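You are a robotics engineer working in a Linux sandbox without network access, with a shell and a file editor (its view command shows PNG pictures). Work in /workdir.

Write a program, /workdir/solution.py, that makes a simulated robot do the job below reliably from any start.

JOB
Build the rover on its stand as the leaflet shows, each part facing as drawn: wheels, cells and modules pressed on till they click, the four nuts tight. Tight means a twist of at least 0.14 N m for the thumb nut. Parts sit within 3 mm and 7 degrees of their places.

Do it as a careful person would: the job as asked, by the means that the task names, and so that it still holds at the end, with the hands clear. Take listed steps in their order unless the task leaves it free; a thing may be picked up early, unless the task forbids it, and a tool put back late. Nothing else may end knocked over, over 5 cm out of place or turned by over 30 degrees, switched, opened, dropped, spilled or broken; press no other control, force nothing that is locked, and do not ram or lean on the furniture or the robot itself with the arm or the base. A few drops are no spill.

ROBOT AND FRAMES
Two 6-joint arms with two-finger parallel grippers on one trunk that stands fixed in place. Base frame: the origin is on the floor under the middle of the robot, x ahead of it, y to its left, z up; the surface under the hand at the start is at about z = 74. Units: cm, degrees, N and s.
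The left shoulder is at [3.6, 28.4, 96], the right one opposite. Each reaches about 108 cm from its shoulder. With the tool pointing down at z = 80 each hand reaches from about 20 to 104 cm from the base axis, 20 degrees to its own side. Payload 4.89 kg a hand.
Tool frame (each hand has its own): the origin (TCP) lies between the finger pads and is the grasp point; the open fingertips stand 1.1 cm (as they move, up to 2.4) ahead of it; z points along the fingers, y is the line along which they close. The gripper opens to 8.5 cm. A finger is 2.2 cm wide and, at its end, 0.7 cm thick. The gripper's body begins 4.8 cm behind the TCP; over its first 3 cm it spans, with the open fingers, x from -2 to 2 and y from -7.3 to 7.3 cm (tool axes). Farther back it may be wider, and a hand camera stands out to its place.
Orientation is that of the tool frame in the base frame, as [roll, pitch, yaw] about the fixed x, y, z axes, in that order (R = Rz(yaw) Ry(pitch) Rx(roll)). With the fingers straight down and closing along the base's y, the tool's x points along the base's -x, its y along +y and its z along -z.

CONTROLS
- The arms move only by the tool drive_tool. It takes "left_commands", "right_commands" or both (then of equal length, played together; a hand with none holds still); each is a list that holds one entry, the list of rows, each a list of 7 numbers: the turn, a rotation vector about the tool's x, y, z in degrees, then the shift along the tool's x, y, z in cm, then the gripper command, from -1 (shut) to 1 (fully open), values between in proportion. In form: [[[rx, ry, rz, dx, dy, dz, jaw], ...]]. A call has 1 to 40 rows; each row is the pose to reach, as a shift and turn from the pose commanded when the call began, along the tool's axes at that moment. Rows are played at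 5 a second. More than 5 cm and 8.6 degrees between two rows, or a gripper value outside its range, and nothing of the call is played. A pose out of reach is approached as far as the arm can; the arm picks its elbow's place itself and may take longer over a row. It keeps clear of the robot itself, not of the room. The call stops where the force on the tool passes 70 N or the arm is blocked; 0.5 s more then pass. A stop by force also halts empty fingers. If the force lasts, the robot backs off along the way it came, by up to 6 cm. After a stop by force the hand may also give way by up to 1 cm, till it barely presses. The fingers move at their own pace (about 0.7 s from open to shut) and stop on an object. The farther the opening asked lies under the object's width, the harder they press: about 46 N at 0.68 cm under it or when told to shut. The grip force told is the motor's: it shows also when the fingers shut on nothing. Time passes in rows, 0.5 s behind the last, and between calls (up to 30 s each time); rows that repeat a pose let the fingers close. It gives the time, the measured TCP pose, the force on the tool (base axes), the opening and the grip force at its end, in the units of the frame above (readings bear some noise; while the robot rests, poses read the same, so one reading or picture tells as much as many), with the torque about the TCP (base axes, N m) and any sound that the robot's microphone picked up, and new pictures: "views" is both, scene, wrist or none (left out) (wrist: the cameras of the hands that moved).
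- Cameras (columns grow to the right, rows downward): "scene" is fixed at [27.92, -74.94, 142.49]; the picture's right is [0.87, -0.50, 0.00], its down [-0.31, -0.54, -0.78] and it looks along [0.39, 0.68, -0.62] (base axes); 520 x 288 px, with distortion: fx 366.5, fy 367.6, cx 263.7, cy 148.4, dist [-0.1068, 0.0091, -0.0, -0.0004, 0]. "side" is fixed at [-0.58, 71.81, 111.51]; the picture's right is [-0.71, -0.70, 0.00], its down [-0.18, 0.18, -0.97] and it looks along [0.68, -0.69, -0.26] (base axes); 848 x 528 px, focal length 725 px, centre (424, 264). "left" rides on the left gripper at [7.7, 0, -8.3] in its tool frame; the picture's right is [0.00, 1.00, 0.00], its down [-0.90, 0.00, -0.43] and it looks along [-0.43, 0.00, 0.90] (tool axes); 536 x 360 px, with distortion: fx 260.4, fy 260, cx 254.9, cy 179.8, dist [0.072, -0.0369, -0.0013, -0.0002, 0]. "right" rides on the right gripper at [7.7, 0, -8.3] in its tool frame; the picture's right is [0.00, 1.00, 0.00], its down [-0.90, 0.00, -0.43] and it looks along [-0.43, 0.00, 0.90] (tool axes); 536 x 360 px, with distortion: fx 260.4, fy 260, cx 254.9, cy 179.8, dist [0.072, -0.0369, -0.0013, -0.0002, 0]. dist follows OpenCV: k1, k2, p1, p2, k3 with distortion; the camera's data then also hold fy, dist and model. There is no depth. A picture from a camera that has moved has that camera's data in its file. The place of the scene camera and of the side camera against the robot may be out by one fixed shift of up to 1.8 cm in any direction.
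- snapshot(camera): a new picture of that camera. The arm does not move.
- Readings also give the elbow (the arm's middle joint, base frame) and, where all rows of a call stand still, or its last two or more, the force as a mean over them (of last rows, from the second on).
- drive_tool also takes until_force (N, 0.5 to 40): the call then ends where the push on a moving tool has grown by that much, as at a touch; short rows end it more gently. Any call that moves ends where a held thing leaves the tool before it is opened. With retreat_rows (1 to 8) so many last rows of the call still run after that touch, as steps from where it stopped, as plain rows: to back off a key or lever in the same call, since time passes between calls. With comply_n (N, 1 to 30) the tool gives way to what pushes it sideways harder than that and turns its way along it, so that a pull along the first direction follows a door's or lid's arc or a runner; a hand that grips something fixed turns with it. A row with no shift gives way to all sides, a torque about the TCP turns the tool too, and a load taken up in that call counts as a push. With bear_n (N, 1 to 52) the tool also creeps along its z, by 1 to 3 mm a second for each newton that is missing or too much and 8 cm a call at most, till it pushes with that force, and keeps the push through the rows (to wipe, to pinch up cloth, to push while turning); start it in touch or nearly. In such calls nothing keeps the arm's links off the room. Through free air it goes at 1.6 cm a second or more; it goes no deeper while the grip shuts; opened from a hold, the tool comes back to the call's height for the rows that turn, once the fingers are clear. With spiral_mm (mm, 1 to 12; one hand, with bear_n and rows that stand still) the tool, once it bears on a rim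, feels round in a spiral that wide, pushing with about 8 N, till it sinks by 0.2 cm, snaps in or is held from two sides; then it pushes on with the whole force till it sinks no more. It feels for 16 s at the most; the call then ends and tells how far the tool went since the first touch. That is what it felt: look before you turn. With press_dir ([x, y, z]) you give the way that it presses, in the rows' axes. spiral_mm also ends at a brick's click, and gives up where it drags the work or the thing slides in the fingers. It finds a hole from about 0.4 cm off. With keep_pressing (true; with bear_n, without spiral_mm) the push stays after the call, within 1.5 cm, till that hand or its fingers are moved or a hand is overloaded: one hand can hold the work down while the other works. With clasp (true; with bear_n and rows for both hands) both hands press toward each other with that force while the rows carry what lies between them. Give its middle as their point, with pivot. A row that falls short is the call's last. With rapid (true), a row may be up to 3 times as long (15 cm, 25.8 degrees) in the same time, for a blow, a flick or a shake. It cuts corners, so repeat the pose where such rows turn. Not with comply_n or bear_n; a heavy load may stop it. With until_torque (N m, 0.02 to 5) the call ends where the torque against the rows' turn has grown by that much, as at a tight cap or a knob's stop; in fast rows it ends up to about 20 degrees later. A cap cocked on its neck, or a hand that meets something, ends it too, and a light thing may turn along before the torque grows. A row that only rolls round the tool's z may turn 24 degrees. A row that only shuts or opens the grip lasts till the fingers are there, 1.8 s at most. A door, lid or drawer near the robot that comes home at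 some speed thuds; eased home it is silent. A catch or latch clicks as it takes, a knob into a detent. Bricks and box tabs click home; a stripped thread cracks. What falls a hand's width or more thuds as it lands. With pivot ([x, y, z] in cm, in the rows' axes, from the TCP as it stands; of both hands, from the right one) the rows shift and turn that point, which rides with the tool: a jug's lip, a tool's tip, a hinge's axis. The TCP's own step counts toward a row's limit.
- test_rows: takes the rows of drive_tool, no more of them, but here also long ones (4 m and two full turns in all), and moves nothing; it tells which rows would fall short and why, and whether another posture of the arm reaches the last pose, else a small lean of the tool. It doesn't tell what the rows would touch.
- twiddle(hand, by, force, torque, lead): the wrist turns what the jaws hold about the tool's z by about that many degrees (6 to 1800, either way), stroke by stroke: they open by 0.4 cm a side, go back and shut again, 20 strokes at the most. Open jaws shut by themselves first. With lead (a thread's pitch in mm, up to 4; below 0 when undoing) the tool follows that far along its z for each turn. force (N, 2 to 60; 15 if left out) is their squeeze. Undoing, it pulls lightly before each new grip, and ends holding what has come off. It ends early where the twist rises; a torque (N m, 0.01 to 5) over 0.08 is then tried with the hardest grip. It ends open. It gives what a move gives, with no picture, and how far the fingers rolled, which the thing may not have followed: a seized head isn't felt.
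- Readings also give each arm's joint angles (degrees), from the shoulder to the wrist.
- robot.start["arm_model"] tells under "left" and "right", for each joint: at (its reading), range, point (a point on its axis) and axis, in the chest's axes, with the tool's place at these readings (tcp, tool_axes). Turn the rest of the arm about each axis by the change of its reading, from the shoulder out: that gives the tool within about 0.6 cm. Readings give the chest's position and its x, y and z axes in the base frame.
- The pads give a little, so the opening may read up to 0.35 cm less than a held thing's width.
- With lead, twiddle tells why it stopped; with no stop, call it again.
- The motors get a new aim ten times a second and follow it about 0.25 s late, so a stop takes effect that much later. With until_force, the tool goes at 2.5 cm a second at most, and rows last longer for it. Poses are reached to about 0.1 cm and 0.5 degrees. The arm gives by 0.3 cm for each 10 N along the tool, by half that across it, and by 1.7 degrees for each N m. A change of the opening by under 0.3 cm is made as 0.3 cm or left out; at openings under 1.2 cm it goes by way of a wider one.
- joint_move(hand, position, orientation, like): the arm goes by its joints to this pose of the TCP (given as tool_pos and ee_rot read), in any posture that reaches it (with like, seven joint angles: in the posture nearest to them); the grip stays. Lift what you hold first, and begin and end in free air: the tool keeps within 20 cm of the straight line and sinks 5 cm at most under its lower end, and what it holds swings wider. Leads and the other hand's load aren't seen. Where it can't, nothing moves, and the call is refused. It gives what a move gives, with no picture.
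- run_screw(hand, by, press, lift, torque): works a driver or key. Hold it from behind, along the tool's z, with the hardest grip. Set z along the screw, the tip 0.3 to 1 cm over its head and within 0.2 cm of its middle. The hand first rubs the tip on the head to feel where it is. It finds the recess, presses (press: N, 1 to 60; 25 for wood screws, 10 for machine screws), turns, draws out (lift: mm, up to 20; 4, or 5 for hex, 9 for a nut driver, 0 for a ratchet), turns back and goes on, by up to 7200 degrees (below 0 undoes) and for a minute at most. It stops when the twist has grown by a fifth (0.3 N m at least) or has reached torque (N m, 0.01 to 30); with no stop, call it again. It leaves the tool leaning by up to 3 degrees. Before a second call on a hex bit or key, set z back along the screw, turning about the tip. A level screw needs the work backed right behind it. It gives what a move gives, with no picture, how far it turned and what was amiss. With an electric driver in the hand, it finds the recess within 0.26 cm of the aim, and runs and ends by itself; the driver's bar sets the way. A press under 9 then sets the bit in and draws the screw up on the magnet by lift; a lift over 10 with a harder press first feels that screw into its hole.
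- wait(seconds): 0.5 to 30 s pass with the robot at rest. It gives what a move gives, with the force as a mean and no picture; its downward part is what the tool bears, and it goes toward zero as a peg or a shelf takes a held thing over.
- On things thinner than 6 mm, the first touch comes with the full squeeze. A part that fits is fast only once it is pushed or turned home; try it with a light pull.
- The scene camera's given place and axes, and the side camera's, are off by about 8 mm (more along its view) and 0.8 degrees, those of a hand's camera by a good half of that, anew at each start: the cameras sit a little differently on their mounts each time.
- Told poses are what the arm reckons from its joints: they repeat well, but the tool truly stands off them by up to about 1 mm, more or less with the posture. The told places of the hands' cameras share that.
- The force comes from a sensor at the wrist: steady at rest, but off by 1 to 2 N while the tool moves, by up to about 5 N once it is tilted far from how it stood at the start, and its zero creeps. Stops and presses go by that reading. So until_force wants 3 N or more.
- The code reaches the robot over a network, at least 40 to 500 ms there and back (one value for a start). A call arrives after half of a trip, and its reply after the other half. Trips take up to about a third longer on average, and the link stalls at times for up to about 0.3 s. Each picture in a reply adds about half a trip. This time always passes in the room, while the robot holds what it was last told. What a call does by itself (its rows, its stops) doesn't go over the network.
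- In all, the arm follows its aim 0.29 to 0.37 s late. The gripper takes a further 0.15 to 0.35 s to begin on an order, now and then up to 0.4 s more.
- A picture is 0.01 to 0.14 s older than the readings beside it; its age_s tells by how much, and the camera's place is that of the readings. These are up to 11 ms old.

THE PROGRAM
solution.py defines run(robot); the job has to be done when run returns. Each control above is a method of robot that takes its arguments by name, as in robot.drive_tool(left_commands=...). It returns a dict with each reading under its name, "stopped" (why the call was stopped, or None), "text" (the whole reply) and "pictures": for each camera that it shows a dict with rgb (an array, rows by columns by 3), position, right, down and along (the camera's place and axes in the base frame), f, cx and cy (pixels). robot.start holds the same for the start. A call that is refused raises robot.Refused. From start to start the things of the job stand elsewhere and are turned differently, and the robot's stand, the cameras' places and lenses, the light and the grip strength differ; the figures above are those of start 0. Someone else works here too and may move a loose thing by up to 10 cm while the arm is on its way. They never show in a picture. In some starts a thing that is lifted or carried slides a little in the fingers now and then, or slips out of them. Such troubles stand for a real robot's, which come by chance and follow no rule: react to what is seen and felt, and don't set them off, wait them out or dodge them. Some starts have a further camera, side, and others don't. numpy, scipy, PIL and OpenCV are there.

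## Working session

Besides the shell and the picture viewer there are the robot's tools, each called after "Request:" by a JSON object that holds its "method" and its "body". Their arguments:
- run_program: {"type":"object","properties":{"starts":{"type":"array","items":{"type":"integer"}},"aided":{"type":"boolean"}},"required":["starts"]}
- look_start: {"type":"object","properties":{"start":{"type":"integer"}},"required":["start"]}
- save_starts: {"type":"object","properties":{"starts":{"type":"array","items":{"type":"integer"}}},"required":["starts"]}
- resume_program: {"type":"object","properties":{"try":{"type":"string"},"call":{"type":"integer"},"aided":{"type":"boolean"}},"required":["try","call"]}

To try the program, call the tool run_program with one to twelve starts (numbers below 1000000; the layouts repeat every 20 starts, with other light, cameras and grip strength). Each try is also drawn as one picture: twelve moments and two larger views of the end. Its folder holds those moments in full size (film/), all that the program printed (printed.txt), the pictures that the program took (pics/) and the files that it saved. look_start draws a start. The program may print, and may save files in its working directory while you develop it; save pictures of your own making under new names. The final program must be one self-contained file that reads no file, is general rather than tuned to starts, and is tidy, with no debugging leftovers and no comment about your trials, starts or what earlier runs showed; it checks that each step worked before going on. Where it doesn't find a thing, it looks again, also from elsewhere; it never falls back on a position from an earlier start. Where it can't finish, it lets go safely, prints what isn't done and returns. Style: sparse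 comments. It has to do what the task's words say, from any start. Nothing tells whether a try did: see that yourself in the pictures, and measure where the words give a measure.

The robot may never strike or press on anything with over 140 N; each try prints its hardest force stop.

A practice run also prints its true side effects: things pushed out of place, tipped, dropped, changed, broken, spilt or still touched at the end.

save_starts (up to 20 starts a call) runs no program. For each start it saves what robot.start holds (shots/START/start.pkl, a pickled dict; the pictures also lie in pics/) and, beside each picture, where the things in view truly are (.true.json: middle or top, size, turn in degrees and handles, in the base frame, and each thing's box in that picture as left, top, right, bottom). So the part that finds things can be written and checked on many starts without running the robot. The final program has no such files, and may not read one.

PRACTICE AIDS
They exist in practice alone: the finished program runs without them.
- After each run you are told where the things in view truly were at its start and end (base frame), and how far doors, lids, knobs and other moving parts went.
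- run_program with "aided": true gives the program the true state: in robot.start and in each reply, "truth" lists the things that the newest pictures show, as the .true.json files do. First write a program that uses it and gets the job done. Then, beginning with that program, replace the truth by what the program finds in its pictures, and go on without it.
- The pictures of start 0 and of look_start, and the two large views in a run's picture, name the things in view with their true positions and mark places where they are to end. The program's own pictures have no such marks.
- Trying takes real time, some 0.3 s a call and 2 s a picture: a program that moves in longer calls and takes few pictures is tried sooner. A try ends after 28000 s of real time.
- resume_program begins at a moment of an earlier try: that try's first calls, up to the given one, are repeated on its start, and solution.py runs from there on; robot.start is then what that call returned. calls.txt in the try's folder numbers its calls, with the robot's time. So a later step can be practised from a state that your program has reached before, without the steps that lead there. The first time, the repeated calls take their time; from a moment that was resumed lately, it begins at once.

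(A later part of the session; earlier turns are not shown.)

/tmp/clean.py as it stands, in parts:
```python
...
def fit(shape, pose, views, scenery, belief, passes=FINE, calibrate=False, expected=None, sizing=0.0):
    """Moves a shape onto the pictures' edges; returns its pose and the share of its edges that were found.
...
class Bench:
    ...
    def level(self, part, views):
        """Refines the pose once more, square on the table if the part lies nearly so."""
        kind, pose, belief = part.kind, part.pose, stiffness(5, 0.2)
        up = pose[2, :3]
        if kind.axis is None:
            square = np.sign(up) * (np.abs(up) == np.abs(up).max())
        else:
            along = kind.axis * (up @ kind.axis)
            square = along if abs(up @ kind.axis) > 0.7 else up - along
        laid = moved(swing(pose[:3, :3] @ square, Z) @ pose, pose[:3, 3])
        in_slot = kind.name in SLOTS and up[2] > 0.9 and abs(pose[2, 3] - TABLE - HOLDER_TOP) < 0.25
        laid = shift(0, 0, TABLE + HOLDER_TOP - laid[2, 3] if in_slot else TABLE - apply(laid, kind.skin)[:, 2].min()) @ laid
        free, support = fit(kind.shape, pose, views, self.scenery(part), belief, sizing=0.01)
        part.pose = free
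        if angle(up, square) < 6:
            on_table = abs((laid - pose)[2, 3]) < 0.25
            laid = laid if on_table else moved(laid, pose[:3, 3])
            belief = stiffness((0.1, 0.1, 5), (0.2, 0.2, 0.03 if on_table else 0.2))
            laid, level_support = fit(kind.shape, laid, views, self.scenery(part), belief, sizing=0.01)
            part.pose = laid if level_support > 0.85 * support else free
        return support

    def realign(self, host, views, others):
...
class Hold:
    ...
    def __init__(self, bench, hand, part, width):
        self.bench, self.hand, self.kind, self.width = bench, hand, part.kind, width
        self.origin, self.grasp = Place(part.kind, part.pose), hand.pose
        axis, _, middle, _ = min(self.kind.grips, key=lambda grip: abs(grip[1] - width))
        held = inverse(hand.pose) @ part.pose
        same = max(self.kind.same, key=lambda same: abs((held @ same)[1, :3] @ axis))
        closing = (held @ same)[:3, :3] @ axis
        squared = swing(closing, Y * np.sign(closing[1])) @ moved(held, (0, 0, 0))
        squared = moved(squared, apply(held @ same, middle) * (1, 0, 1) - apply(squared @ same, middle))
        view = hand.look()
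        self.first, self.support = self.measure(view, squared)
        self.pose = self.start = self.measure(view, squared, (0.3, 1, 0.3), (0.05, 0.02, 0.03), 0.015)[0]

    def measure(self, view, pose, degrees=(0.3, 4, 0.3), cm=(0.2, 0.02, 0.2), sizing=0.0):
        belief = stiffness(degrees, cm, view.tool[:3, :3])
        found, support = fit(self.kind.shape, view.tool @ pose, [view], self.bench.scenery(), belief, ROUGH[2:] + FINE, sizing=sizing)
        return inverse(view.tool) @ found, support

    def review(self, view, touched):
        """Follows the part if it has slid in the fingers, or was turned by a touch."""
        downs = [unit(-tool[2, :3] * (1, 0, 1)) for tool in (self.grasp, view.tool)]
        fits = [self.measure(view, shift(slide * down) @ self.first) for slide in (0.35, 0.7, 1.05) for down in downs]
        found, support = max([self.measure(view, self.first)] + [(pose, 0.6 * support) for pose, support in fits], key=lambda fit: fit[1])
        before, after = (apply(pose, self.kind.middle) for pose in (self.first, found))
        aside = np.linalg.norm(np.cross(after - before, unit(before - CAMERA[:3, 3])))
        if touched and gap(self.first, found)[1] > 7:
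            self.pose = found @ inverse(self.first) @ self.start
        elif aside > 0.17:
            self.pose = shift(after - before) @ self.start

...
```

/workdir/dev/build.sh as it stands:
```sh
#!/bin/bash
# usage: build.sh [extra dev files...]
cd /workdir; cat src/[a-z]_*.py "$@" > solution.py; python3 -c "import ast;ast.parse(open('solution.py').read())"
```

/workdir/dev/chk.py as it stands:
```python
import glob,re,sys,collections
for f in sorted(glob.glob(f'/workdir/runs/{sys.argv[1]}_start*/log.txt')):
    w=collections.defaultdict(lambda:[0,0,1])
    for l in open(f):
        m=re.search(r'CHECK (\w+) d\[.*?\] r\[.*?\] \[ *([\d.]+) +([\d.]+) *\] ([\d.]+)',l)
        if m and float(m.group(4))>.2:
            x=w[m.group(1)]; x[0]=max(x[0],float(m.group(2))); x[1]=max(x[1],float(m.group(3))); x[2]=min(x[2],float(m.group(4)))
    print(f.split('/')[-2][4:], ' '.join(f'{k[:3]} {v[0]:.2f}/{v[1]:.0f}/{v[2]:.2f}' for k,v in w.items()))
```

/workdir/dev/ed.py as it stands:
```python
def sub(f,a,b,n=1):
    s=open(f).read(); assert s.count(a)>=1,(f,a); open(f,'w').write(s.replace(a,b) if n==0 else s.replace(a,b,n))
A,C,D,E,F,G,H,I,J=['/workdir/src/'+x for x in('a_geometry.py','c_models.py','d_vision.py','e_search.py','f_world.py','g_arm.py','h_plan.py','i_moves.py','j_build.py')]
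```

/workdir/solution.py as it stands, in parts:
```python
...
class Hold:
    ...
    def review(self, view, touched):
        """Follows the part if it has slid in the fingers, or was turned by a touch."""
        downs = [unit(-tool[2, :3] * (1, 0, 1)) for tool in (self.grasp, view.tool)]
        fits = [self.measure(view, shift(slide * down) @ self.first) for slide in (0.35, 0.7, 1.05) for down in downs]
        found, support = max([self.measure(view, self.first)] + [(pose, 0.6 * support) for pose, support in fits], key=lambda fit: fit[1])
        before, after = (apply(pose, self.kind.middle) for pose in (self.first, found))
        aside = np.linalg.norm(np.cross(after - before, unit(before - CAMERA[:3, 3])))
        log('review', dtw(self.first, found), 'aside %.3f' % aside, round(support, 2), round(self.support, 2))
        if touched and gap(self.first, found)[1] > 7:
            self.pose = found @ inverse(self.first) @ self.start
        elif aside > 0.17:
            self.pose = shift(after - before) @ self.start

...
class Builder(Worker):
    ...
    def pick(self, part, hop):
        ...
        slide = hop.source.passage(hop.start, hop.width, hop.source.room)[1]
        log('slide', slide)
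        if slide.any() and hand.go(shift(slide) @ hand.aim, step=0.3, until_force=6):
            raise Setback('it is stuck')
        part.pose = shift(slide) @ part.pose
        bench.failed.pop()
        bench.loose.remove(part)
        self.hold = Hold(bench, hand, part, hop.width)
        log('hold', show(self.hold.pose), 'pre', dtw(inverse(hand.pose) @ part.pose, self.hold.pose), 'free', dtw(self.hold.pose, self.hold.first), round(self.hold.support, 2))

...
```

```bash
cd /workdir; grep -n "^STEP\b\|^CELL\b\|\bSTEP\b\|\bCELL\b" src/*.py; cat src/d_vision.py | sed -n '1,60p' | cut -c1-170
```

```text
src/d_vision.py:63:    STEP = 0.5
src/d_vision.py:94:        self.offsets = np.arange(-reach, reach + 0.01, self.STEP)
src/d_vision.py:101:        line = np.arange(-3, len(self.offsets) + 3) * self.STEP + self.offsets[0]
src/d_vision.py:111:        return peaks, self.offsets + self.STEP * np.clip(fine, -0.5, 0.5)
src/e_search.py:139:    CELL = 0.25
src/e_search.py:143:        cells = np.c_[np.indices((240, 240)).reshape(2, -1).T * self.CELL + self.corner, np.full(240 ** 2, TABLE)]
src/e_search.py:150:        cell = np.clip(((points[..., :2] - self.corner) / self.CELL + 0.5).astype(int), 0, 239)


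# ---------------------------------------------------------------- vision

LUMA_WEIGHT = np.eye(3) - 0.5 / 3


def table_colour(image):
    small = cv2.resize(image, None, fx=0.25, fy=0.25, interpolation=cv2.INTER_AREA).reshape(-1, 3)
    red, green = np.log((small[:, 0] + 4) / (small[:, 2] + 4)), np.log((small[:, 1] + 4) ** 2 / (small[:, 0] + 4) / (small[:, 2] + 4))
    likely = (small[:, 1] > 55) & (green > 0.12) & (green < 0.6) & (np.abs(red) < 0.4)
    return np.median(small[likely], axis=0) if likely.sum() > 200 else np.array([150.0, 175.0, 150.0])


class View:
    """One hand picture, undistorted and scaled so that the table is (1, 1, 1)."""

    def __init__(self, picture, mount, tool, opening):
        self.mount, self.tool, self.opening = mount, tool, opening
        right, along = unit(np.asarray(picture['right'], float)), unit(np.asarray(picture['along'], float))
        down = unit(np.cross(along, right))
        self.told = frame(np.c_[np.cross(down, along), down, along], picture['position'])
        self.f, self.middle = picture['f'], np.array([picture['cx'], picture['cy']])
        lens = np.array([[self.f, 0, picture['cx']], [0, picture.get('fy', self.f), picture['cy']], [0, 0, 1]])
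        ideal = lens.copy()
        ideal[1, 1] = self.f
        rgb = np.asarray(picture['rgb'], np.float32)
        self.size = np.array(rgb.shape[1::-1])
        maps = cv2.initUndistortRectifyMap(lens, np.asarray(picture.get('dist', np.zeros(5)), float), None, ideal,
                                           tuple(self.size), cv2.CV_32FC1)
        valid = (maps[0] >= 0) & (maps[0] <= self.size[0] - 1), (maps[1] >= 0) & (maps[1] <= self.size[1] - 1)
        spans = np.nonzero(valid[0].mean(0) > 0.8)[0], np.nonzero(valid[1].mean(1) > 0.8)[0]
        self.low, self.high = np.array([span[[0, -1]] for span in spans]).T
        rgb = np.clip(cv2.remap(rgb, *maps, cv2.INTER_CUBIC, borderMode=cv2.BORDER_REPLICATE), 0, 255)
        self.table = table_colour(rgb)
        self.image = rgb / self.table.astype(np.float32)

    @property
    def pose(self):
        return self.told @ self.mount

    def project(self, points):
        local = apply(inverse(self.pose), points)
        return local[..., :2] / np.maximum(local[..., 2:], 0.5) * self.f + self.middle

    def rays(self, pixels):
        flat = (np.asarray(pixels, float) - self.middle) / self.f
        return unit(np.c_[flat, np.ones(len(flat))] @ self.pose[:3, :3].T)

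    def contains(self, pixels, border=0):
        return np.all((pixels >= self.low + border) & (pixels <= self.high - border), axis=-1)

    def hand(self):
        return finger_shape(self.opening).at(self.tool)


def shaded(material, normal):
    return PALETTE[material] * (0.56 + 0.44 * np.maximum(normal[:, 2:], -0.2))
```

```bash
cd /workdir/dev; cat > /tmp/e4.py <<'E'
from ed import *
sub(J,"self.first, self.support = self.measure(view, squared)","self.first = self.measure(view, squared)[0]")
sub(J,"found, support = max([self.measure(view, self.first)] + [(pose, 0.6 * support) for pose, support in fits], key=lambda fit: fit[1])",
      "found = max([self.measure(view, self.first)] + [(pose, 0.6 * support) for pose, support in fits], key=lambda option: option[1])[0]")
sub(J,", 'aside %.3f' % aside, round(support, 2), round(self.support, 2))",", 'aside %.3f' % aside)")
sub(J,", round(self.hold.support, 2))",")")
sub(F,"""            part.pose = laid if level_support > 0.85 * support else free
        return support
""","""            part.pose = laid if level_support > 0.85 * support else free
""")
E
grep -n "\.level(" ../src/*.py | cut -c1-120; PYTHONPATH=. python3 /tmp/e4.py; python3 final.py /tmp/clean.py | head -6; cd ..; dev/build.sh dev/rec.py; rm -rf /tmp/src_030; cp -r src /tmp/src_030
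```

```text
../src/j_build.py:194:                bench.level(found, views)
../src/j_build.py:215:        bench.level(part, views + [view])
unused name STEP 523
unused name CELL 771
undefined []
2263 lines; longest 146
# Per material, in hundredths: the colour of an upward face against the table's, then two clusters
# of its tints (share, mean, lower triangle of the covariance's root).
```

Request:
{"method": "run_program", "body": {"starts": [100,101,102,103,104,105,106,107,108,109,111,112]}}

```text
start 100: the program ran to its end; ended at 1936 s after 606 calls; force stops 0; side effects: none; picture: runs/030_start100/film.png
truly, at the start (base frame, cm): rover motor middle [58.1, 20.7, 75.2], turned 15.0 degrees; rover motor middle [52.8, -8.2, 75.2], turned 167.0 degrees; deck spacer middle [60.0, 37.2, 75.8], turned -160.0 degrees; deck spacer middle [51.5, 17.1, 75.8], turned -116.0 degrees; deck spacer middle [67.5, 19.6, 75.8], turned 91.0 degrees; deck spacer middle [78.8, 17.1, 75.8], turned 75.0 degrees; rover deck middle [85.9, -32.7, 75.4], turned 103.0 degrees; rover wheel middle [56.2, 31.4, 77.2], turned 0.0 degrees; rover wheel middle [56.2, -15.4, 77.2], turned 180.0 degrees; rover cell middle [69.9, 39.4, 74.9], turned -122.0 degrees; rover cell middle [87.5, 38.0, 74.9], turned 92.0 degrees; thumb nut middle [49.3, -19.0, 74.6], turned 22.0 degrees; thumb nut middle [64.1, -22.8, 74.6], turned -64.0 degrees; thumb nut middle [55.7, 1.8, 74.6], turned -54.0 degrees; thumb nut middle [53.4, -29.0, 74.6], turned -16.0 degrees; control board middle [54.2, 8.2, 75.2], turned -25.0 degrees
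truly, at the end (base frame, cm): rover motor middle [73.7, 13.4, 77.8], turned 89.0 degrees; rover motor middle [73.5, 2.6, 77.8], turned 89.0 degrees; deck spacer middle [78.3, 3.3, 78.4], turned -176.0 degrees; deck spacer middle [61.7, 4.2, 78.4], turned -131.0 degrees; deck spacer middle [61.9, 12.2, 78.4], turned 90.0 degrees; deck spacer middle [78.5, 12.6, 78.4], turned 29.0 degrees; rover deck middle [69.9, 8.1, 81.6], turned -91.0 degrees; rover wheel middle [71.6, 15.4, 77.7], turned 17.0 degrees; rover wheel middle [71.4, 0.7, 77.7], turned 150.0 degrees; rover cell middle [67.6, 8.1, 77.7], turned -91.0 degrees; rover cell middle [64.4, 8.2, 77.7], turned -91.0 degrees; thumb nut middle [61.9, 12.2, 81.2], turned 36.0 degrees; thumb nut middle [78.3, 3.3, 81.2], turned -69.0 degrees; thumb nut middle [61.7, 4.2, 81.2], turned -55.0 degrees; thumb nut middle [78.5, 12.5, 81.2], turned 4.0 degrees; control board middle [74.7, 7.9, 81.9], turned -91.0 degrees
nut: the held thing left the tool
The rover is built.

start 101: the program ran to its end; ended at 2079 s after 616 calls; force stops 0; side effects: none; picture: runs/030_start101/film.png
truly, at the start (base frame, cm): rover motor middle [47.4, 18.9, 75.2], turned -14.0 degrees; rover motor middle [45.8, -9.1, 75.2], turned 155.0 degrees; deck spacer middle [44.6, 9.5, 75.8], turned 155.0 degrees; deck spacer middle [40.5, 9.1, 75.8], turned -122.0 degrees; deck spacer middle [76.4, 31.0, 75.8], turned 95.0 degrees; deck spacer middle [48.9, 13.0, 75.8], turned -114.0 degrees; rover deck middle [71.5, -33.5, 75.4], turned -80.0 degrees; rover wheel middle [46.2, 26.4, 77.2], turned 0.0 degrees; rover wheel middle [46.2, -20.4, 77.2], turned 180.0 degrees; rover cell middle [58.1, 42.1, 74.9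], turned 139.0 degrees; rover cell middle [67.4, 14.7, 74.9], turned -22.0 degrees; thumb nut middle [53.8, -34.0, 74.6], turned 171.0 degrees; thumb nut middle [44.8, -0.5, 74.6], turned -3.0 degrees; thumb nut middle [53.2, -6.7, 74.6], turned -87.0 degrees; thumb nut middle [62.6, -47.4, 74.6], turned -97.0 degrees; control board middle [76.6, 17.6, 75.2], turned 7.0 degrees
truly, at the end (base frame, cm): rover motor middle [63.6, 8.4, 77.8], turned 90.0 degrees; rover motor middle [63.6, -2.4, 77.8], turned 90.0 degrees; deck spacer middle [51.9, 7.0, 78.4], turned 155.0 degrees; deck spacer middle [51.8, -1.0, 78.4], turned -136.0 degrees; deck spacer middle [68.4, 7.6, 78.4], turned 94.0 degrees; deck spacer middle [68.4, -1.7, 78.4], turned -159.0 degrees; rover deck middle [60.0, 3.0, 81.6], turned -90.0 degrees; rover wheel middle [61.5, 10.3, 77.7], turned 26.0 degrees; rover wheel middle [61.5, -4.4, 77.7], turned 154.0 degrees; rover cell middle [57.6, 3.0, 77.8], turned -90.0 degrees; rover cell middle [54.4, 3.0, 77.8], turned -90.0 degrees; thumb nut middle [68.4, -1.6, 81.2], turned 168.0 degrees; thumb nut middle [51.8, -1.0, 81.2], turned -58.0 degrees; thumb nut middle [51.8, 7.0, 81.2], turned -59.0 degrees; thumb nut middle [68.4, 7.6, 81.2], turned -71.0 degrees; control board middle [64.8, 2.9, 81.9], turned -90.0 degrees
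The rover is built.

start 102: the program ran to its end; ended at 2229 s after 685 calls; force stops 0; side effects: none; picture: runs/030_start102/film.png
truly, at the start (base frame, cm): rover motor middle [44.1, 10.4, 75.2], turned -29.0 degrees; rover motor middle [39.5, -17.6, 75.2], turned 161.0 degrees; deck spacer middle [67.9, 14.2, 75.8], turned -118.0 degrees; deck spacer middle [64.3, 20.3, 75.8], turned -50.0 degrees; deck spacer middle [42.1, 2.7, 75.8], turned -95.0 degrees; deck spacer middle [57.5, 8.2, 75.8], turned -28.0 degrees; rover deck middle [50.4, -46.6, 75.4], turned -110.0 degrees; rover wheel middle [41.2, 21.4, 77.2], turned 0.0 degrees; rover wheel middle [41.2, -25.4, 77.2], turned -180.0 degrees; rover cell middle [82.7, 27.2, 74.9], turned 72.0 degrees; rover cell middle [70.3, 28.8, 74.9], turned 89.0 degrees; thumb nut middle [47.2, -14.1, 74.6], turned 124.0 degrees; thumb nut middle [36.0, -50.1, 74.6], turned -82.0 degrees; thumb nut middle [71.0, -20.1, 74.6], turned 141.0 degrees; thumb nut middle [34.5, -41.7, 74.6], turned 151.0 degrees; control board middle [38.9, -8.5, 75.2], turned 15.0 degrees
truly, at the end (base frame, cm): rover motor middle [58.5, 3.4, 77.8], turned 90.0 degrees; rover motor middle [58.6, -7.4, 77.8], turned 90.0 degrees; deck spacer middle [63.4, 2.6, 78.4], turned -101.0 degrees; deck spacer middle [63.4, -6.6, 78.4], turned -94.0 degrees; deck spacer middle [46.8, -6.1, 78.4], turned -94.0 degrees; deck spacer middle [46.8, 1.9, 78.4], turned -44.0 degrees; rover deck middle [55.1, -2.0, 81.6], turned -90.0 degrees; rover wheel middle [56.4, 5.3, 77.7], turned 30.0 degrees; rover wheel middle [56.5, -9.4, 77.7], turned 153.0 degrees; rover cell middle [52.6, -2.0, 77.8], turned -90.0 degrees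; rover cell middle [49.4, -2.1, 77.8], turned -90.0 degrees; thumb nut middle [46.8, -6.1, 81.2], turned 124.0 degrees; thumb nut middle [63.4, 2.6, 81.2], turned -28.0 degrees; thumb nut middle [63.4, -6.6, 81.2], turned 137.0 degrees; thumb nut middle [46.8, 1.9, 81.2], turned -157.0 degrees; control board middle [59.9, -2.0, 81.9], turned -89.0 degrees
The rover is built.

start 103: the program ran to its end; ended at 2335 s after 646 calls; force stops 0; side effects: none; picture: runs/030_start103/film.png
truly, at the start (base frame, cm): rover motor middle [42.7, 27.3, 75.2], turned 5.0 degrees; rover motor middle [37.8, -2.4, 75.2], turned 165.0 degrees; deck spacer middle [58.9, 24.7, 75.8], turned 147.0 degrees; deck spacer middle [63.0, 22.2, 75.8], turned 148.0 degrees; deck spacer middle [52.3, 21.6, 75.8], turned -3.0 degrees; deck spacer middle [69.9, 17.0, 75.8], turned -122.0 degrees; rover deck middle [67.4, -31.5, 75.4], turned 169.0 degrees; rover wheel middle [41.2, 36.4, 77.2], turned 0.0 degrees; rover wheel middle [41.2, -10.4, 77.2], turned 180.0 degrees; rover cell middle [49.6, 45.7, 74.9], turned 89.0 degrees; rover cell middle [61.0, 40.5, 74.9], turned -86.0 degrees; thumb nut middle [69.3, 9.2, 74.6], turned 84.0 degrees; thumb nut middle [44.6, -17.5, 74.6], turned 54.0 degrees; thumb nut middle [39.1, -33.9, 74.6], turned -50.0 degrees; thumb nut middle [42.0, -28.0, 74.6], turned 122.0 degrees; control board middle [62.2, -4.3, 75.7], turned -90.0 degrees
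truly, at the end (base frame, cm): rover motor middle [58.6, 18.5, 77.8], turned 90.0 degrees; rover motor middle [58.6, 7.6, 77.8], turned 90.0 degrees; deck spacer middle [46.7, 9.0, 78.4], turned 132.0 degrees; deck spacer middle [63.4, 17.7, 78.4], turned 178.0 degrees; deck spacer middle [63.4, 8.5, 78.4], turned -3.0 degrees; deck spacer middle [46.8, 17.0, 78.4], turned -123.0 degrees; rover deck middle [55.0, 13.1, 81.6], turned -90.0 degrees; rover wheel middle [56.5, 5.7, 77.7], turned -152.0 degrees; rover wheel middle [56.5, 20.4, 77.7], turned -169.0 degrees; rover cell middle [49.4, 13.1, 77.7], turned -90.0 degrees; rover cell middle [52.6, 13.1, 77.8], turned -90.0 degrees; thumb nut middle [63.4, 8.4, 81.2], turned 82.0 degrees; thumb nut middle [46.8, 9.1, 81.2], turned 58.0 degrees; thumb nut middle [63.4, 17.6, 81.2], turned -23.0 degrees; thumb nut middle [46.8, 17.1, 81.2], turned 168.0 degrees; control board middle [59.8, 13.0, 81.9], turned -91.0 degrees
nut: the nut is not where it was
The rover is built.

start 104: the program ran to its end; ended at 2113 s after 681 calls; force stops 0; side effects: none; picture: runs/030_start104/film.png
truly, at the start (base frame, cm): rover motor middle [38.9, 16.7, 75.2], turned 7.0 degrees; rover motor middle [40.9, 2.1, 75.2], turned 154.0 degrees; deck spacer middle [53.4, 22.6, 75.8], turned -112.0 degrees; deck spacer middle [53.4, 4.2, 75.8], turned -85.0 degrees; deck spacer middle [34.2, 26.0, 75.8], turned 175.0 degrees; deck spacer middle [57.5, 22.2, 75.8], turned 119.0 degrees; rover deck middle [69.6, -22.6, 75.4], turned 149.0 degrees; rover wheel middle [41.2, 36.4, 77.2], turned 0.0 degrees; rover wheel middle [41.2, -10.4, 77.2], turned 180.0 degrees; rover cell middle [71.5, 17.8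, 74.9], turned 49.0 degrees; rover cell middle [69.5, 42.3, 74.9], turned -67.0 degrees; thumb nut middle [36.9, -34.5, 74.6], turned -113.0 degrees; thumb nut middle [53.4, -20.1, 74.6], turned -11.0 degrees; thumb nut middle [37.1, 10.2, 74.6], turned -42.0 degrees; thumb nut middle [47.1, -14.0, 74.6], turned 93.0 degrees; control board middle [49.9, -29.6, 75.2], turned 18.0 degrees
truly, at the end (base frame, cm): rover motor middle [58.6, 18.4, 77.8], turned 90.0 degrees; rover motor middle [58.6, 7.6, 77.8], turned 90.0 degrees; deck spacer middle [63.4, 17.6, 78.4], turned -97.0 degrees; deck spacer middle [46.9, 9.0, 78.4], turned -72.0 degrees; deck spacer middle [63.5, 8.4, 78.4], turned 114.0 degrees; deck spacer middle [46.9, 17.0, 78.4], turned 50.0 degrees; rover deck middle [55.0, 13.1, 81.6], turned -90.0 degrees; rover wheel middle [56.6, 5.7, 77.7], turned -160.0 degrees; rover wheel middle [56.5, 20.3, 77.7], turned -26.0 degrees; rover cell middle [52.6, 13.0, 77.8], turned -89.0 degrees; rover cell middle [49.4, 13.0, 77.7], turned -89.0 degrees; thumb nut middle [63.4, 17.6, 81.2], turned -82.0 degrees; thumb nut middle [46.8, 17.0, 81.2], turned 7.0 degrees; thumb nut middle [46.8, 9.0, 81.2], turned -53.0 degrees; thumb nut middle [63.4, 8.4, 81.2], turned 91.0 degrees; control board middle [59.9, 13.1, 81.9], turned -90.0 degrees
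The rover is built.

start 105: the program ran to its end; ended at 2197 s after 679 calls; force stops 0; side effects: none; picture: runs/030_start105/film.png
truly, at the start (base frame, cm): rover motor middle [41.7, 21.2, 75.2], turned -23.0 degrees; rover motor middle [38.2, -1.5, 75.2], turned 151.0 degrees; deck spacer middle [35.5, 20.6, 75.8], turned 110.0 degrees; deck spacer middle [64.7, 27.5, 75.8], turned 42.0 degrees; deck spacer middle [62.5, 37.6, 75.8], turned -170.0 degrees; deck spacer middle [75.7, 31.7, 75.8], turned -41.0 degrees; rover deck middle [63.8, -33.7, 75.4], turned 79.0 degrees; rover wheel middle [41.2, 31.4, 77.2], turned 0.0 degrees; rover wheel middle [41.2, -15.4, 77.2], turned 180.0 degrees; rover cell middle [68.2, 9.7, 74.9], turned 104.0 degrees; rover cell middle [50.7, 40.4, 74.9], turned -148.0 degrees; thumb nut middle [45.0, -5.5, 74.6], turned 3.0 degrees; thumb nut middle [38.9, -7.6, 74.6], turned -43.0 degrees; thumb nut middle [48.7, -24.4, 74.6], turned -144.0 degrees; thumb nut middle [43.9, -35.2, 74.6], turned 31.0 degrees; control board middle [68.5, -7.3, 75.2], turned 12.0 degrees
truly, at the end (base frame, cm): rover motor middle [58.5, 13.4, 77.8], turned 90.0 degrees; rover motor middle [58.6, 2.6, 77.8], turned 90.0 degrees; deck spacer middle [46.8, 11.9, 78.4], turned 109.0 degrees; deck spacer middle [46.8, 3.9, 78.4], turned 58.0 degrees; deck spacer middle [63.4, 12.6, 78.4], turned 173.0 degrees; deck spacer middle [63.4, 3.4, 78.4], turned 33.0 degrees; rover deck middle [55.0, 7.9, 81.6], turned -90.0 degrees; rover wheel middle [56.4, 15.3, 77.7], turned 30.0 degrees; rover wheel middle [56.5, 0.6, 77.7], turned 163.0 degrees; rover cell middle [52.6, 7.9, 77.7], turned -89.0 degrees; rover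 cell middle [49.4, 7.9, 77.7], turned -90.0 degrees; thumb nut middle [46.8, 11.9, 81.2], turned 5.0 degrees; thumb nut middle [46.8, 3.9, 81.2], turned -41.0 degrees; thumb nut middle [63.4, 3.4, 81.2], turned -130.0 degrees; thumb nut middle [63.3, 12.6, 81.2], turned 58.0 degrees; control board middle [59.8, 7.9, 81.9], turned -90.0 degrees
cell: the cell is not where it was
The rover is built.

start 106: the program ran to its end; ended at 2092 s after 680 calls; force stops 0; side effects: none; picture: runs/030_start106/film.png
truly, at the start (base frame, cm): rover motor middle [50.0, 11.4, 75.2], turned -13.0 degrees; rover motor middle [51.9, -10.2, 75.2], turned -171.0 degrees; deck spacer middle [79.1, 22.4, 75.8], turned -74.0 degrees; deck spacer middle [68.5, 12.5, 75.8], turned -173.0 degrees; deck spacer middle [74.0, 24.4, 75.8], turned 171.0 degrees; deck spacer middle [78.8, 14.0, 75.8], turned 46.0 degrees; rover deck middle [89.2, -36.5, 75.4], turned 95.0 degrees; rover wheel middle [51.2, 26.4, 77.2], turned 0.0 degrees; rover wheel middle [51.2, -20.4, 77.2], turned -180.0 degrees; rover cell middle [60.6, 35.8, 74.9], turned -36.0 degrees; rover cell middle [79.3, 38.6, 74.9], turned -147.0 degrees; thumb nut middle [46.1, -32.1, 74.6], turned -83.0 degrees; thumb nut middle [51.1, -1.8, 74.6], turned 90.0 degrees; thumb nut middle [54.6, -41.1, 74.6], turned -9.0 degrees; thumb nut middle [79.6, -11.5, 74.6], turned 102.0 degrees; control board middle [70.1, -31.3, 75.2], turned 123.0 degrees
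truly, at the end (base frame, cm): rover motor middle [68.6, 8.4, 77.8], turned 90.0 degrees; rover motor middle [68.6, -2.4, 77.8], turned 90.0 degrees; deck spacer middle [73.4, 7.6, 78.4], turned -70.0 degrees; deck spacer middle [56.8, 7.0, 78.4], turned 156.0 degrees; deck spacer middle [73.4, -1.6, 78.4], turned 170.0 degrees; deck spacer middle [56.8, -0.9, 78.4], turned 76.0 degrees; rover deck middle [64.9, 3.1, 81.6], turned -90.0 degrees; rover wheel middle [66.5, -4.3, 77.7], turned -154.0 degrees; rover wheel middle [66.5, 10.4, 77.7], turned -28.0 degrees; rover cell middle [59.4, 3.0, 77.8], turned -90.0 degrees; rover cell middle [62.6, 3.0, 77.7], turned -91.0 degrees; thumb nut middle [73.4, 7.6, 81.2], turned -74.0 degrees; thumb nut middle [56.8, -0.9, 81.2], turned 66.0 degrees; thumb nut middle [56.8, 7.1, 81.2], turned 20.0 degrees; thumb nut middle [73.4, -1.6, 81.2], turned 96.0 degrees; control board middle [69.7, 3.1, 81.9], turned -90.0 degrees
cell: the held thing left the tool
The rover is built.

start 107: the program ran to its end; ended at 1958 s after 630 calls; force stops 0; side effects: none; picture: runs/030_start107/film.png
truly, at the start (base frame, cm): rover motor middle [53.4, 24.3, 75.2], turned 26.0 degrees; rover motor middle [57.5, -4.0, 75.2], turned -178.0 degrees; deck spacer middle [64.7, 24.0, 75.8], turned -67.0 degrees; deck spacer middle [55.2, 9.9, 75.8], turned -158.0 degrees; deck spacer middle [65.9, 49.8, 75.8], turned 97.0 degrees; deck spacer middle [70.2, 23.6, 75.8], turned 54.0 degrees; rover deck middle [79.7, -27.3, 75.4], turned 17.0 degrees; rover wheel middle [56.2, 36.4, 77.2], turned 0.0 degrees; rover wheel middle [56.2, -10.4, 77.2], turned 180.0 degrees; rover cell middle [88.9, 41.9,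 74.9], turned 13.0 degrees; rover cell middle [85.9, 33.7, 74.9], turned -17.0 degrees; thumb nut middle [56.8, -16.0, 74.6], turned -4.0 degrees; thumb nut middle [62.5, -25.2, 74.6], turned 6.0 degrees; thumb nut middle [58.2, -24.9, 74.6], turned -36.0 degrees; thumb nut middle [49.6, -6.1, 74.6], turned 2.0 degrees; control board middle [83.2, -6.1, 75.2], turned -45.0 degrees
truly, at the end (base frame, cm): rover motor middle [73.5, 18.4, 77.8], turned 91.0 degrees; rover motor middle [73.7, 7.6, 77.8], turned 91.0 degrees; deck spacer middle [78.3, 17.6, 78.4], turned -66.0 degrees; deck spacer middle [61.8, 8.9, 78.4], turned -157.0 degrees; deck spacer middle [78.5, 8.5, 78.4], turned 81.0 degrees; deck spacer middle [61.7, 16.9, 78.4], turned 69.0 degrees; rover deck middle [70.1, 13.0, 81.6], turned -89.0 degrees; rover wheel middle [71.4, 20.3, 77.7], turned 27.0 degrees; rover wheel middle [71.6, 5.6, 77.7], turned 153.0 degrees; rover cell middle [64.4, 12.9, 77.8], turned -89.0 degrees; rover cell middle [67.6, 12.9, 77.7], turned -89.0 degrees; thumb nut middle [61.8, 8.8, 81.2], turned 28.0 degrees; thumb nut middle [61.7, 16.8, 81.2], turned 20.0 degrees; thumb nut middle [78.4, 8.5, 81.2], turned -16.0 degrees; thumb nut middle [78.3, 17.7, 81.2], turned 2.0 degrees; control board middle [74.9, 13.1, 81.9], turned -90.0 degrees
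The rover is built.

start 108: the program ran to its end; ended at 1930 s after 616 calls; force stops 0; side effects: none; picture: runs/030_start108/film.png
truly, at the start (base frame, cm): rover motor middle [56.5, 17.4, 75.2], turned -6.0 degrees; rover motor middle [54.9, -10.7, 75.2], turned 169.0 degrees; deck spacer middle [56.6, 37.4, 75.8], turned 153.0 degrees; deck spacer middle [86.7, 11.1, 75.8], turned -106.0 degrees; deck spacer middle [70.1, 13.5, 75.8], turned -163.0 degrees; deck spacer middle [75.4, 36.6, 75.8], turned -77.0 degrees; rover deck middle [87.5, -36.5, 75.4], turned -141.0 degrees; rover wheel middle [56.2, 26.4, 77.2], turned 0.0 degrees; rover wheel middle [56.2, -20.4, 77.2], turned 180.0 degrees; rover cell middle [68.6, 30.6, 74.9], turned 19.0 degrees; rover cell middle [56.7, 2.1, 74.9], turned -79.0 degrees; thumb nut middle [63.9, -23.0, 74.6], turned -54.0 degrees; thumb nut middle [60.4, -27.8, 74.6], turned 98.0 degrees; thumb nut middle [63.8, -46.5, 74.6], turned 170.0 degrees; thumb nut middle [88.1, -17.8, 74.6], turned 54.0 degrees; control board middle [54.1, -42.6, 75.2], turned -77.0 degrees
truly, at the end (base frame, cm): rover motor middle [73.6, 8.4, 77.8], turned 90.0 degrees; rover motor middle [73.7, -2.4, 77.8], turned 90.0 degrees; deck spacer middle [61.8, -1.0, 78.4], turned 152.0 degrees; deck spacer middle [78.4, -1.6, 78.4], turned -91.0 degrees; deck spacer middle [61.8, 7.0, 78.4], turned -148.0 degrees; deck spacer middle [78.4, 7.7, 78.4], turned -75.0 degrees; rover deck middle [70.0, 3.0, 81.6], turned -90.0 degrees; rover wheel middle [71.5, 10.4, 77.7], turned 29.0 degrees; rover wheel middle [71.6, -4.3, 77.7], turned 153.0 degrees; rover cell middle [67.6, 3.0, 77.8], turned -90.0 degrees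; rover cell middle [64.4, 3.0, 77.7], turned -90.0 degrees; thumb nut middle [61.8, -1.0, 81.2], turned -41.0 degrees; thumb nut middle [61.8, 7.0, 81.2], turned 112.0 degrees; thumb nut middle [78.4, 7.6, 81.2], turned -163.0 degrees; thumb nut middle [78.4, -1.6, 81.2], turned 47.0 degrees; control board middle [74.8, 3.1, 81.9], turned -89.0 degrees
The rover is built.

start 109: the program ran to its end; ended at 2052 s after 643 calls; force stops 0; side effects: none; picture: runs/030_start109/film.png
truly, at the start (base frame, cm): rover motor middle [50.8, 10.5, 75.2], turned -11.0 degrees; rover motor middle [51.2, -17.6, 75.2], turned -170.0 degrees; deck spacer middle [76.5, -11.7, 75.8], turned 1.0 degrees; deck spacer middle [51.1, 16.2, 75.8], turned 172.0 degrees; deck spacer middle [79.3, -0.4, 75.8], turned 32.0 degrees; deck spacer middle [61.2, 26.0, 75.8], turned 163.0 degrees; rover deck middle [68.3, -44.3, 75.4], turned -5.0 degrees; rover wheel middle [51.2, 21.4, 77.2], turned 0.0 degrees; rover wheel middle [51.2, -25.4, 77.2], turned -180.0 degrees; rover cell middle [81.5, 27.0, 74.9], turned -73.0 degrees; rover cell middle [81.2, 36.1, 74.9], turned 55.0 degrees; thumb nut middle [44.2, -15.1, 74.6], turned 151.0 degrees; thumb nut middle [57.0, -30.3, 74.6], turned 175.0 degrees; thumb nut middle [52.7, -37.3, 74.6], turned 146.0 degrees; thumb nut middle [56.1, -50.3, 74.6], turned -26.0 degrees; control board middle [77.2, -18.4, 75.2], turned -108.0 degrees
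truly, at the end (base frame, cm): rover motor middle [68.5, 3.4, 77.8], turned 91.0 degrees; rover motor middle [68.6, -7.4, 77.8], turned 91.0 degrees; deck spacer middle [56.8, -6.1, 78.4], turned 32.0 degrees; deck spacer middle [73.3, 2.7, 78.4], turned -170.0 degrees; deck spacer middle [56.7, 1.9, 78.4], turned 17.0 degrees; deck spacer middle [73.4, -6.5, 78.4], turned 159.0 degrees; rover deck middle [64.9, -2.0, 81.6], turned -89.0 degrees; rover wheel middle [66.4, 5.3, 77.7], turned 26.0 degrees; rover wheel middle [66.5, -9.3, 77.7], turned 155.0 degrees; rover cell middle [59.4, -2.1, 77.8], turned -89.0 degrees; rover cell middle [62.6, -2.1, 77.8], turned -90.0 degrees; thumb nut middle [56.8, -6.1, 81.2], turned 148.0 degrees; thumb nut middle [73.4, -6.5, 81.2], turned 170.0 degrees; thumb nut middle [56.7, 1.9, 81.2], turned 178.0 degrees; thumb nut middle [73.3, 2.7, 81.2], turned 2.0 degrees; control board middle [69.7, -1.9, 81.9], turned -89.0 degrees
cell: the held thing left the tool
The rover is built.

start 111: the program ran to its end; ended at 2187 s after 619 calls; force stops 0; side effects: none; picture: runs/030_start111/film.png
truly, at the start (base frame, cm): rover motor middle [44.7, 29.7, 75.2], turned -5.0 degrees; rover motor middle [43.5, 3.2, 75.2], turned 176.0 degrees; deck spacer middle [68.6, -3.4, 75.8], turned 41.0 degrees; deck spacer middle [50.9, 45.5, 75.8], turned 87.0 degrees; deck spacer middle [72.5, 36.4, 75.8], turned 4.0 degrees; deck spacer middle [69.6, 41.2, 75.8], turned -23.0 degrees; rover deck middle [68.9, -21.8, 75.4], turned 16.0 degrees; rover wheel middle [41.2, 41.4, 77.2], turned 0.0 degrees; rover wheel middle [41.2, -5.4, 77.2], turned 180.0 degrees; rover cell middle [57.9, 56.0, 74.9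], turned 129.0 degrees; rover cell middle [63.6, 38.2, 74.9], turned 129.0 degrees; thumb nut middle [38.0, -18.7, 74.6], turned 69.0 degrees; thumb nut middle [40.5, 8.3, 74.6], turned 107.0 degrees; thumb nut middle [51.4, -12.3, 74.6], turned -31.0 degrees; thumb nut middle [56.0, 8.8, 74.6], turned 128.0 degrees; control board middle [47.5, -22.7, 75.2], turned -167.0 degrees
truly, at the end (base frame, cm): rover motor middle [58.6, 23.4, 77.8], turned 90.0 degrees; rover motor middle [58.6, 12.6, 77.8], turned 90.0 degrees; deck spacer middle [46.9, 14.0, 78.4], turned 55.0 degrees; deck spacer middle [46.9, 22.0, 78.4], turned 56.0 degrees; deck spacer middle [63.5, 22.6, 78.4], turned 4.0 degrees; deck spacer middle [63.4, 13.4, 78.4], turned -38.0 degrees; rover deck middle [55.1, 18.0, 81.6], turned -90.0 degrees; rover wheel middle [56.5, 25.3, 77.7], turned 28.0 degrees; rover wheel middle [56.5, 10.6, 77.7], turned 154.0 degrees; rover cell middle [49.4, 18.0, 77.8], turned -90.0 degrees; rover cell middle [52.6, 18.0, 77.7], turned -90.0 degrees; thumb nut middle [63.5, 22.6, 81.2], turned 91.0 degrees; thumb nut middle [46.8, 14.0, 81.2], turned 69.0 degrees; thumb nut middle [63.4, 13.4, 81.2], turned -34.0 degrees; thumb nut middle [46.9, 22.0, 81.2], turned 100.0 degrees; control board middle [59.9, 18.0, 81.9], turned -91.0 degrees
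The rover is built.

start 112: the program ran to its end; ended at 2229 s after 659 calls; force stops 0; side effects: none; picture: runs/030_start112/film.png
truly, at the start (base frame, cm): rover motor middle [41.7, 14.1, 75.2], turned -15.0 degrees; rover motor middle [44.2, -9.3, 75.2], turned -166.0 degrees; deck spacer middle [53.4, 36.4, 75.8], turned 77.0 degrees; deck spacer middle [54.8, 40.4, 75.8], turned -125.0 degrees; deck spacer middle [42.6, 8.1, 75.8], turned 78.0 degrees; deck spacer middle [61.0, 13.0, 75.8], turned 166.0 degrees; rover deck middle [56.3, -40.7, 75.4], turned -14.0 degrees; rover wheel middle [41.2, 26.4, 77.2], turned 0.0 degrees; rover wheel middle [41.2, -20.4, 77.2], turned 180.0 degrees; rover cell middle [69.7, 23.0, 74.9], turned 140.0 degrees; rover cell middle [39.3, 5.5, 74.9], turned -90.0 degrees; thumb nut middle [39.7, -2.7, 74.6], turned -33.0 degrees; thumb nut middle [36.8, -11.0, 74.6], turned -141.0 degrees; thumb nut middle [77.9, -27.2, 74.6], turned 125.0 degrees; thumb nut middle [73.1, -31.0, 74.6], turned -94.0 degrees; control board middle [56.0, -6.9, 75.2], turned -178.0 degrees
truly, at the end (base frame, cm): rover motor middle [58.6, 8.4, 77.8], turned 90.0 degrees; rover motor middle [58.5, -2.4, 77.8], turned 90.0 degrees; deck spacer middle [63.4, 7.6, 78.4], turned 62.0 degrees; deck spacer middle [63.4, -1.7, 78.4], turned -140.0 degrees; deck spacer middle [46.8, 7.0, 78.4], turned 83.0 degrees; deck spacer middle [46.8, -0.9, 78.4], turned 165.0 degrees; rover deck middle [55.0, 2.9, 81.6], turned -90.0 degrees; rover wheel middle [56.4, -4.3, 77.7], turned -152.0 degrees; rover wheel middle [56.5, 10.3, 77.7], turned -7.0 degrees; rover cell middle [52.6, 3.0, 77.7], turned -90.0 degrees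; rover cell middle [49.4, 3.0, 77.7], turned -90.0 degrees; thumb nut middle [46.8, -1.0, 81.2], turned -55.0 degrees; thumb nut middle [46.8, 7.0, 81.2], turned -142.0 degrees; thumb nut middle [63.4, 7.6, 81.2], turned 59.0 degrees; thumb nut middle [63.4, -1.6, 81.2], turned -84.0 degrees; control board middle [59.8, 2.9, 81.9], turned -90.0 degrees
The rover is built.
```

```bash
cd /workdir; python3 dev/chk.py 030; for f in runs/030*/log.txt; do echo -n "$(grep -c 'heard: snap' $f)/$(grep -c 'torque asked' $f)/$(grep -c 'MISS' $f)/$(grep -c 'PRESS ON' $f) "; done; echo; python3 dev/final.py | head -4; diff <(cat src/*.py) solution.py | grep -c '^<'; diff <(cat src/*.py) solution.py | grep '^<' | grep -v "^< *log(" | cut -c1-120; cp solution.py /tmp/solution_clean_031.py
```

```text
start100 mot 0.10/1/0.49 whe 0.18/3/0.41 cel 0.20/2/0.48 spa 0.12/1/0.43 dec 0.08/0/0.47 nut 0.04/3/0.57 boa 0.15/0/0.54 dri 0.07/3/0.41 son 0.04/1/0.49 rad 0.04/1/0.48
start101 mot 0.11/1/0.43 whe 0.08/3/0.38 cel 0.32/2/0.41 spa 0.19/1/0.42 dec 0.07/0/0.46 nut 0.10/4/0.51 boa 0.09/1/0.44 dri 0.24/1/0.39 son 0.04/1/0.44 rad 0.05/1/0.45
start102 mot 0.05/1/0.54 whe 0.10/3/0.40 cel 0.23/2/0.55 spa 0.09/1/0.53 dec 0.06/0/0.48 nut 0.11/2/0.54 boa 0.07/0/0.57 dri 0.11/1/0.40 son 0.03/1/0.42 rad 0.04/0/0.46
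start103 mot 0.04/0/0.57 whe 0.08/3/0.43 cel 0.18/2/0.60 spa 0.07/1/0.57 dec 0.11/0/0.51 nut 0.08/3/0.51 boa 0.02/0/0.57 dri 0.13/1/0.52 son 0.02/1/0.45 rad 0.03/1/0.54
start104 mot 0.11/2/0.45 whe 0.07/3/0.38 cel 0.18/2/0.37 spa 0.10/1/0.43 dec 0.06/0/0.51 nut 0.10/2/0.48 boa 0.08/1/0.48 dri 0.25/4/0.43 son 0.12/2/0.35 rad 0.02/1/0.45
start105 mot 0.03/1/0.57 whe 0.09/3/0.43 cel 0.13/2/0.62 spa 0.09/1/0.51 dec 0.03/0/0.48 nut 0.07/3/0.53 boa 0.07/0/0.61 dri 0.18/1/0.50 son 0.04/3/0.40 rad 0.04/1/0.52
start106 mot 0.10/1/0.53 whe 0.10/3/0.42 cel 0.15/2/0.57 spa 0.07/1/0.52 dec 0.11/0/0.50 nut 0.06/2/0.57 boa 0.09/0/0.42 dri 0.16/5/0.41 son 0.05/1/0.45 rad 0.04/1/0.50
start107 mot 0.05/0/0.53 whe 0.08/3/0.40 cel 0.18/2/0.52 spa 0.10/1/0.50 dec 0.09/0/0.52 nut 0.09/4/0.54 boa 0.08/0/0.55 dri 0.23/2/0.49 son 0.03/1/0.39 rad 0.04/1/0.46
start108 mot 0.07/1/0.44 whe 0.09/3/0.41 cel 0.27/2/0.55 spa 0.10/1/0.57 dec 0.03/0/0.38 nut 0.11/4/0.54 boa 0.12/0/0.46 dri 0.12/2/0.50 son 0.03/1/0.47 rad 0.06/1/0.43
start109 mot 0.04/1/0.55 whe 0.12/3/0.44 cel 0.22/2/0.57 spa 0.12/0/0.61 dec 0.04/0/0.53 nut 0.13/2/0.52 boa 0.09/0/0.59 dri 0.09/3/0.41 son 0.07/3/0.45 rad 0.08/1/0.48
start111 mot 0.04/1/0.51 whe 0.15/2/0.42 cel 0.12/2/0.53 spa 0.09/0/0.50 dec 0.06/0/0.54 nut 0.08/1/0.47 boa 0.01/0/0.54 dri 0.10/2/0.48 son 0.03/1/0.46 rad 0.09/1/0.50
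start112 mot 0.04/1/0.54 whe 0.09/3/0.43 cel 0.20/1/0.54 spa 0.08/1/0.59 dec 0.09/0/0.53 nut 0.09/2/0.52 boa 0.06/1/0.56 dri 0.08/1/0.46 son 0.05/1/0.46 rad 0.05/1/0.44
8/4/0/1 8/4/0/0 8/4/0/0 8/4/0/0 8/4/0/1 8/4/0/1 8/4/0/0 8/4/0/0 8/4/0/0 8/4/0/0 8/4/0/0 8/4/0/0 
unused name STEP 523
unused name CELL 771
undefined []
2263 lines; longest 146
21
<             part.rate = (quality, support, sorted([o[0] for o in options if kind.turn_between(part.pose, o[3].pose) > 
```

```bash
cd /workdir; cmp solution.py /tmp/solution_clean_031.py && echo same; wc solution.py; python3 -m py_compile solution.py && echo ok; grep -n "#" solution.py | head -60
```

```text
same
  2263  14397 117955 solution.py
ok
24:# ---------------------------------------------------------------- geometry
236:# ---------------------------------------------------------------- models
238:# Per material, in hundredths: the colour of an upward face against the table's, then two clusters
239:# of its tints (share, mean, lower triangle of the covariance's root).
260:# The stand's frame: origin on the table under the chassis' middle, the motors toward +x.
261:# A part's frame has the stand's axes when the part is in its place (the left one of a pair).
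447:# For each step: the part, how deep it goes in, what makes it fast, what it sits on, and its places.
463:# ---------------------------------------------------------------- vision
635:# ---------------------------------------------------------------- finding parts
844:# ---------------------------------------------------------------- the bench as the robot knows it
1050:            # A nut's collar hardly shows, but the height of its rim tells which way up it lies.
1111:# ---------------------------------------------------------------- arms
1291:# ---------------------------------------------------------------- planning
1517:            # A nut that is turned over is let go just above the table, as the slanting fingers reach below it.
1647:# ---------------------------------------------------------------- looking and moving about
1858:# ---------------------------------------------------------------- building
2024:            # A part that only has to lie there may have slipped into its place.
```

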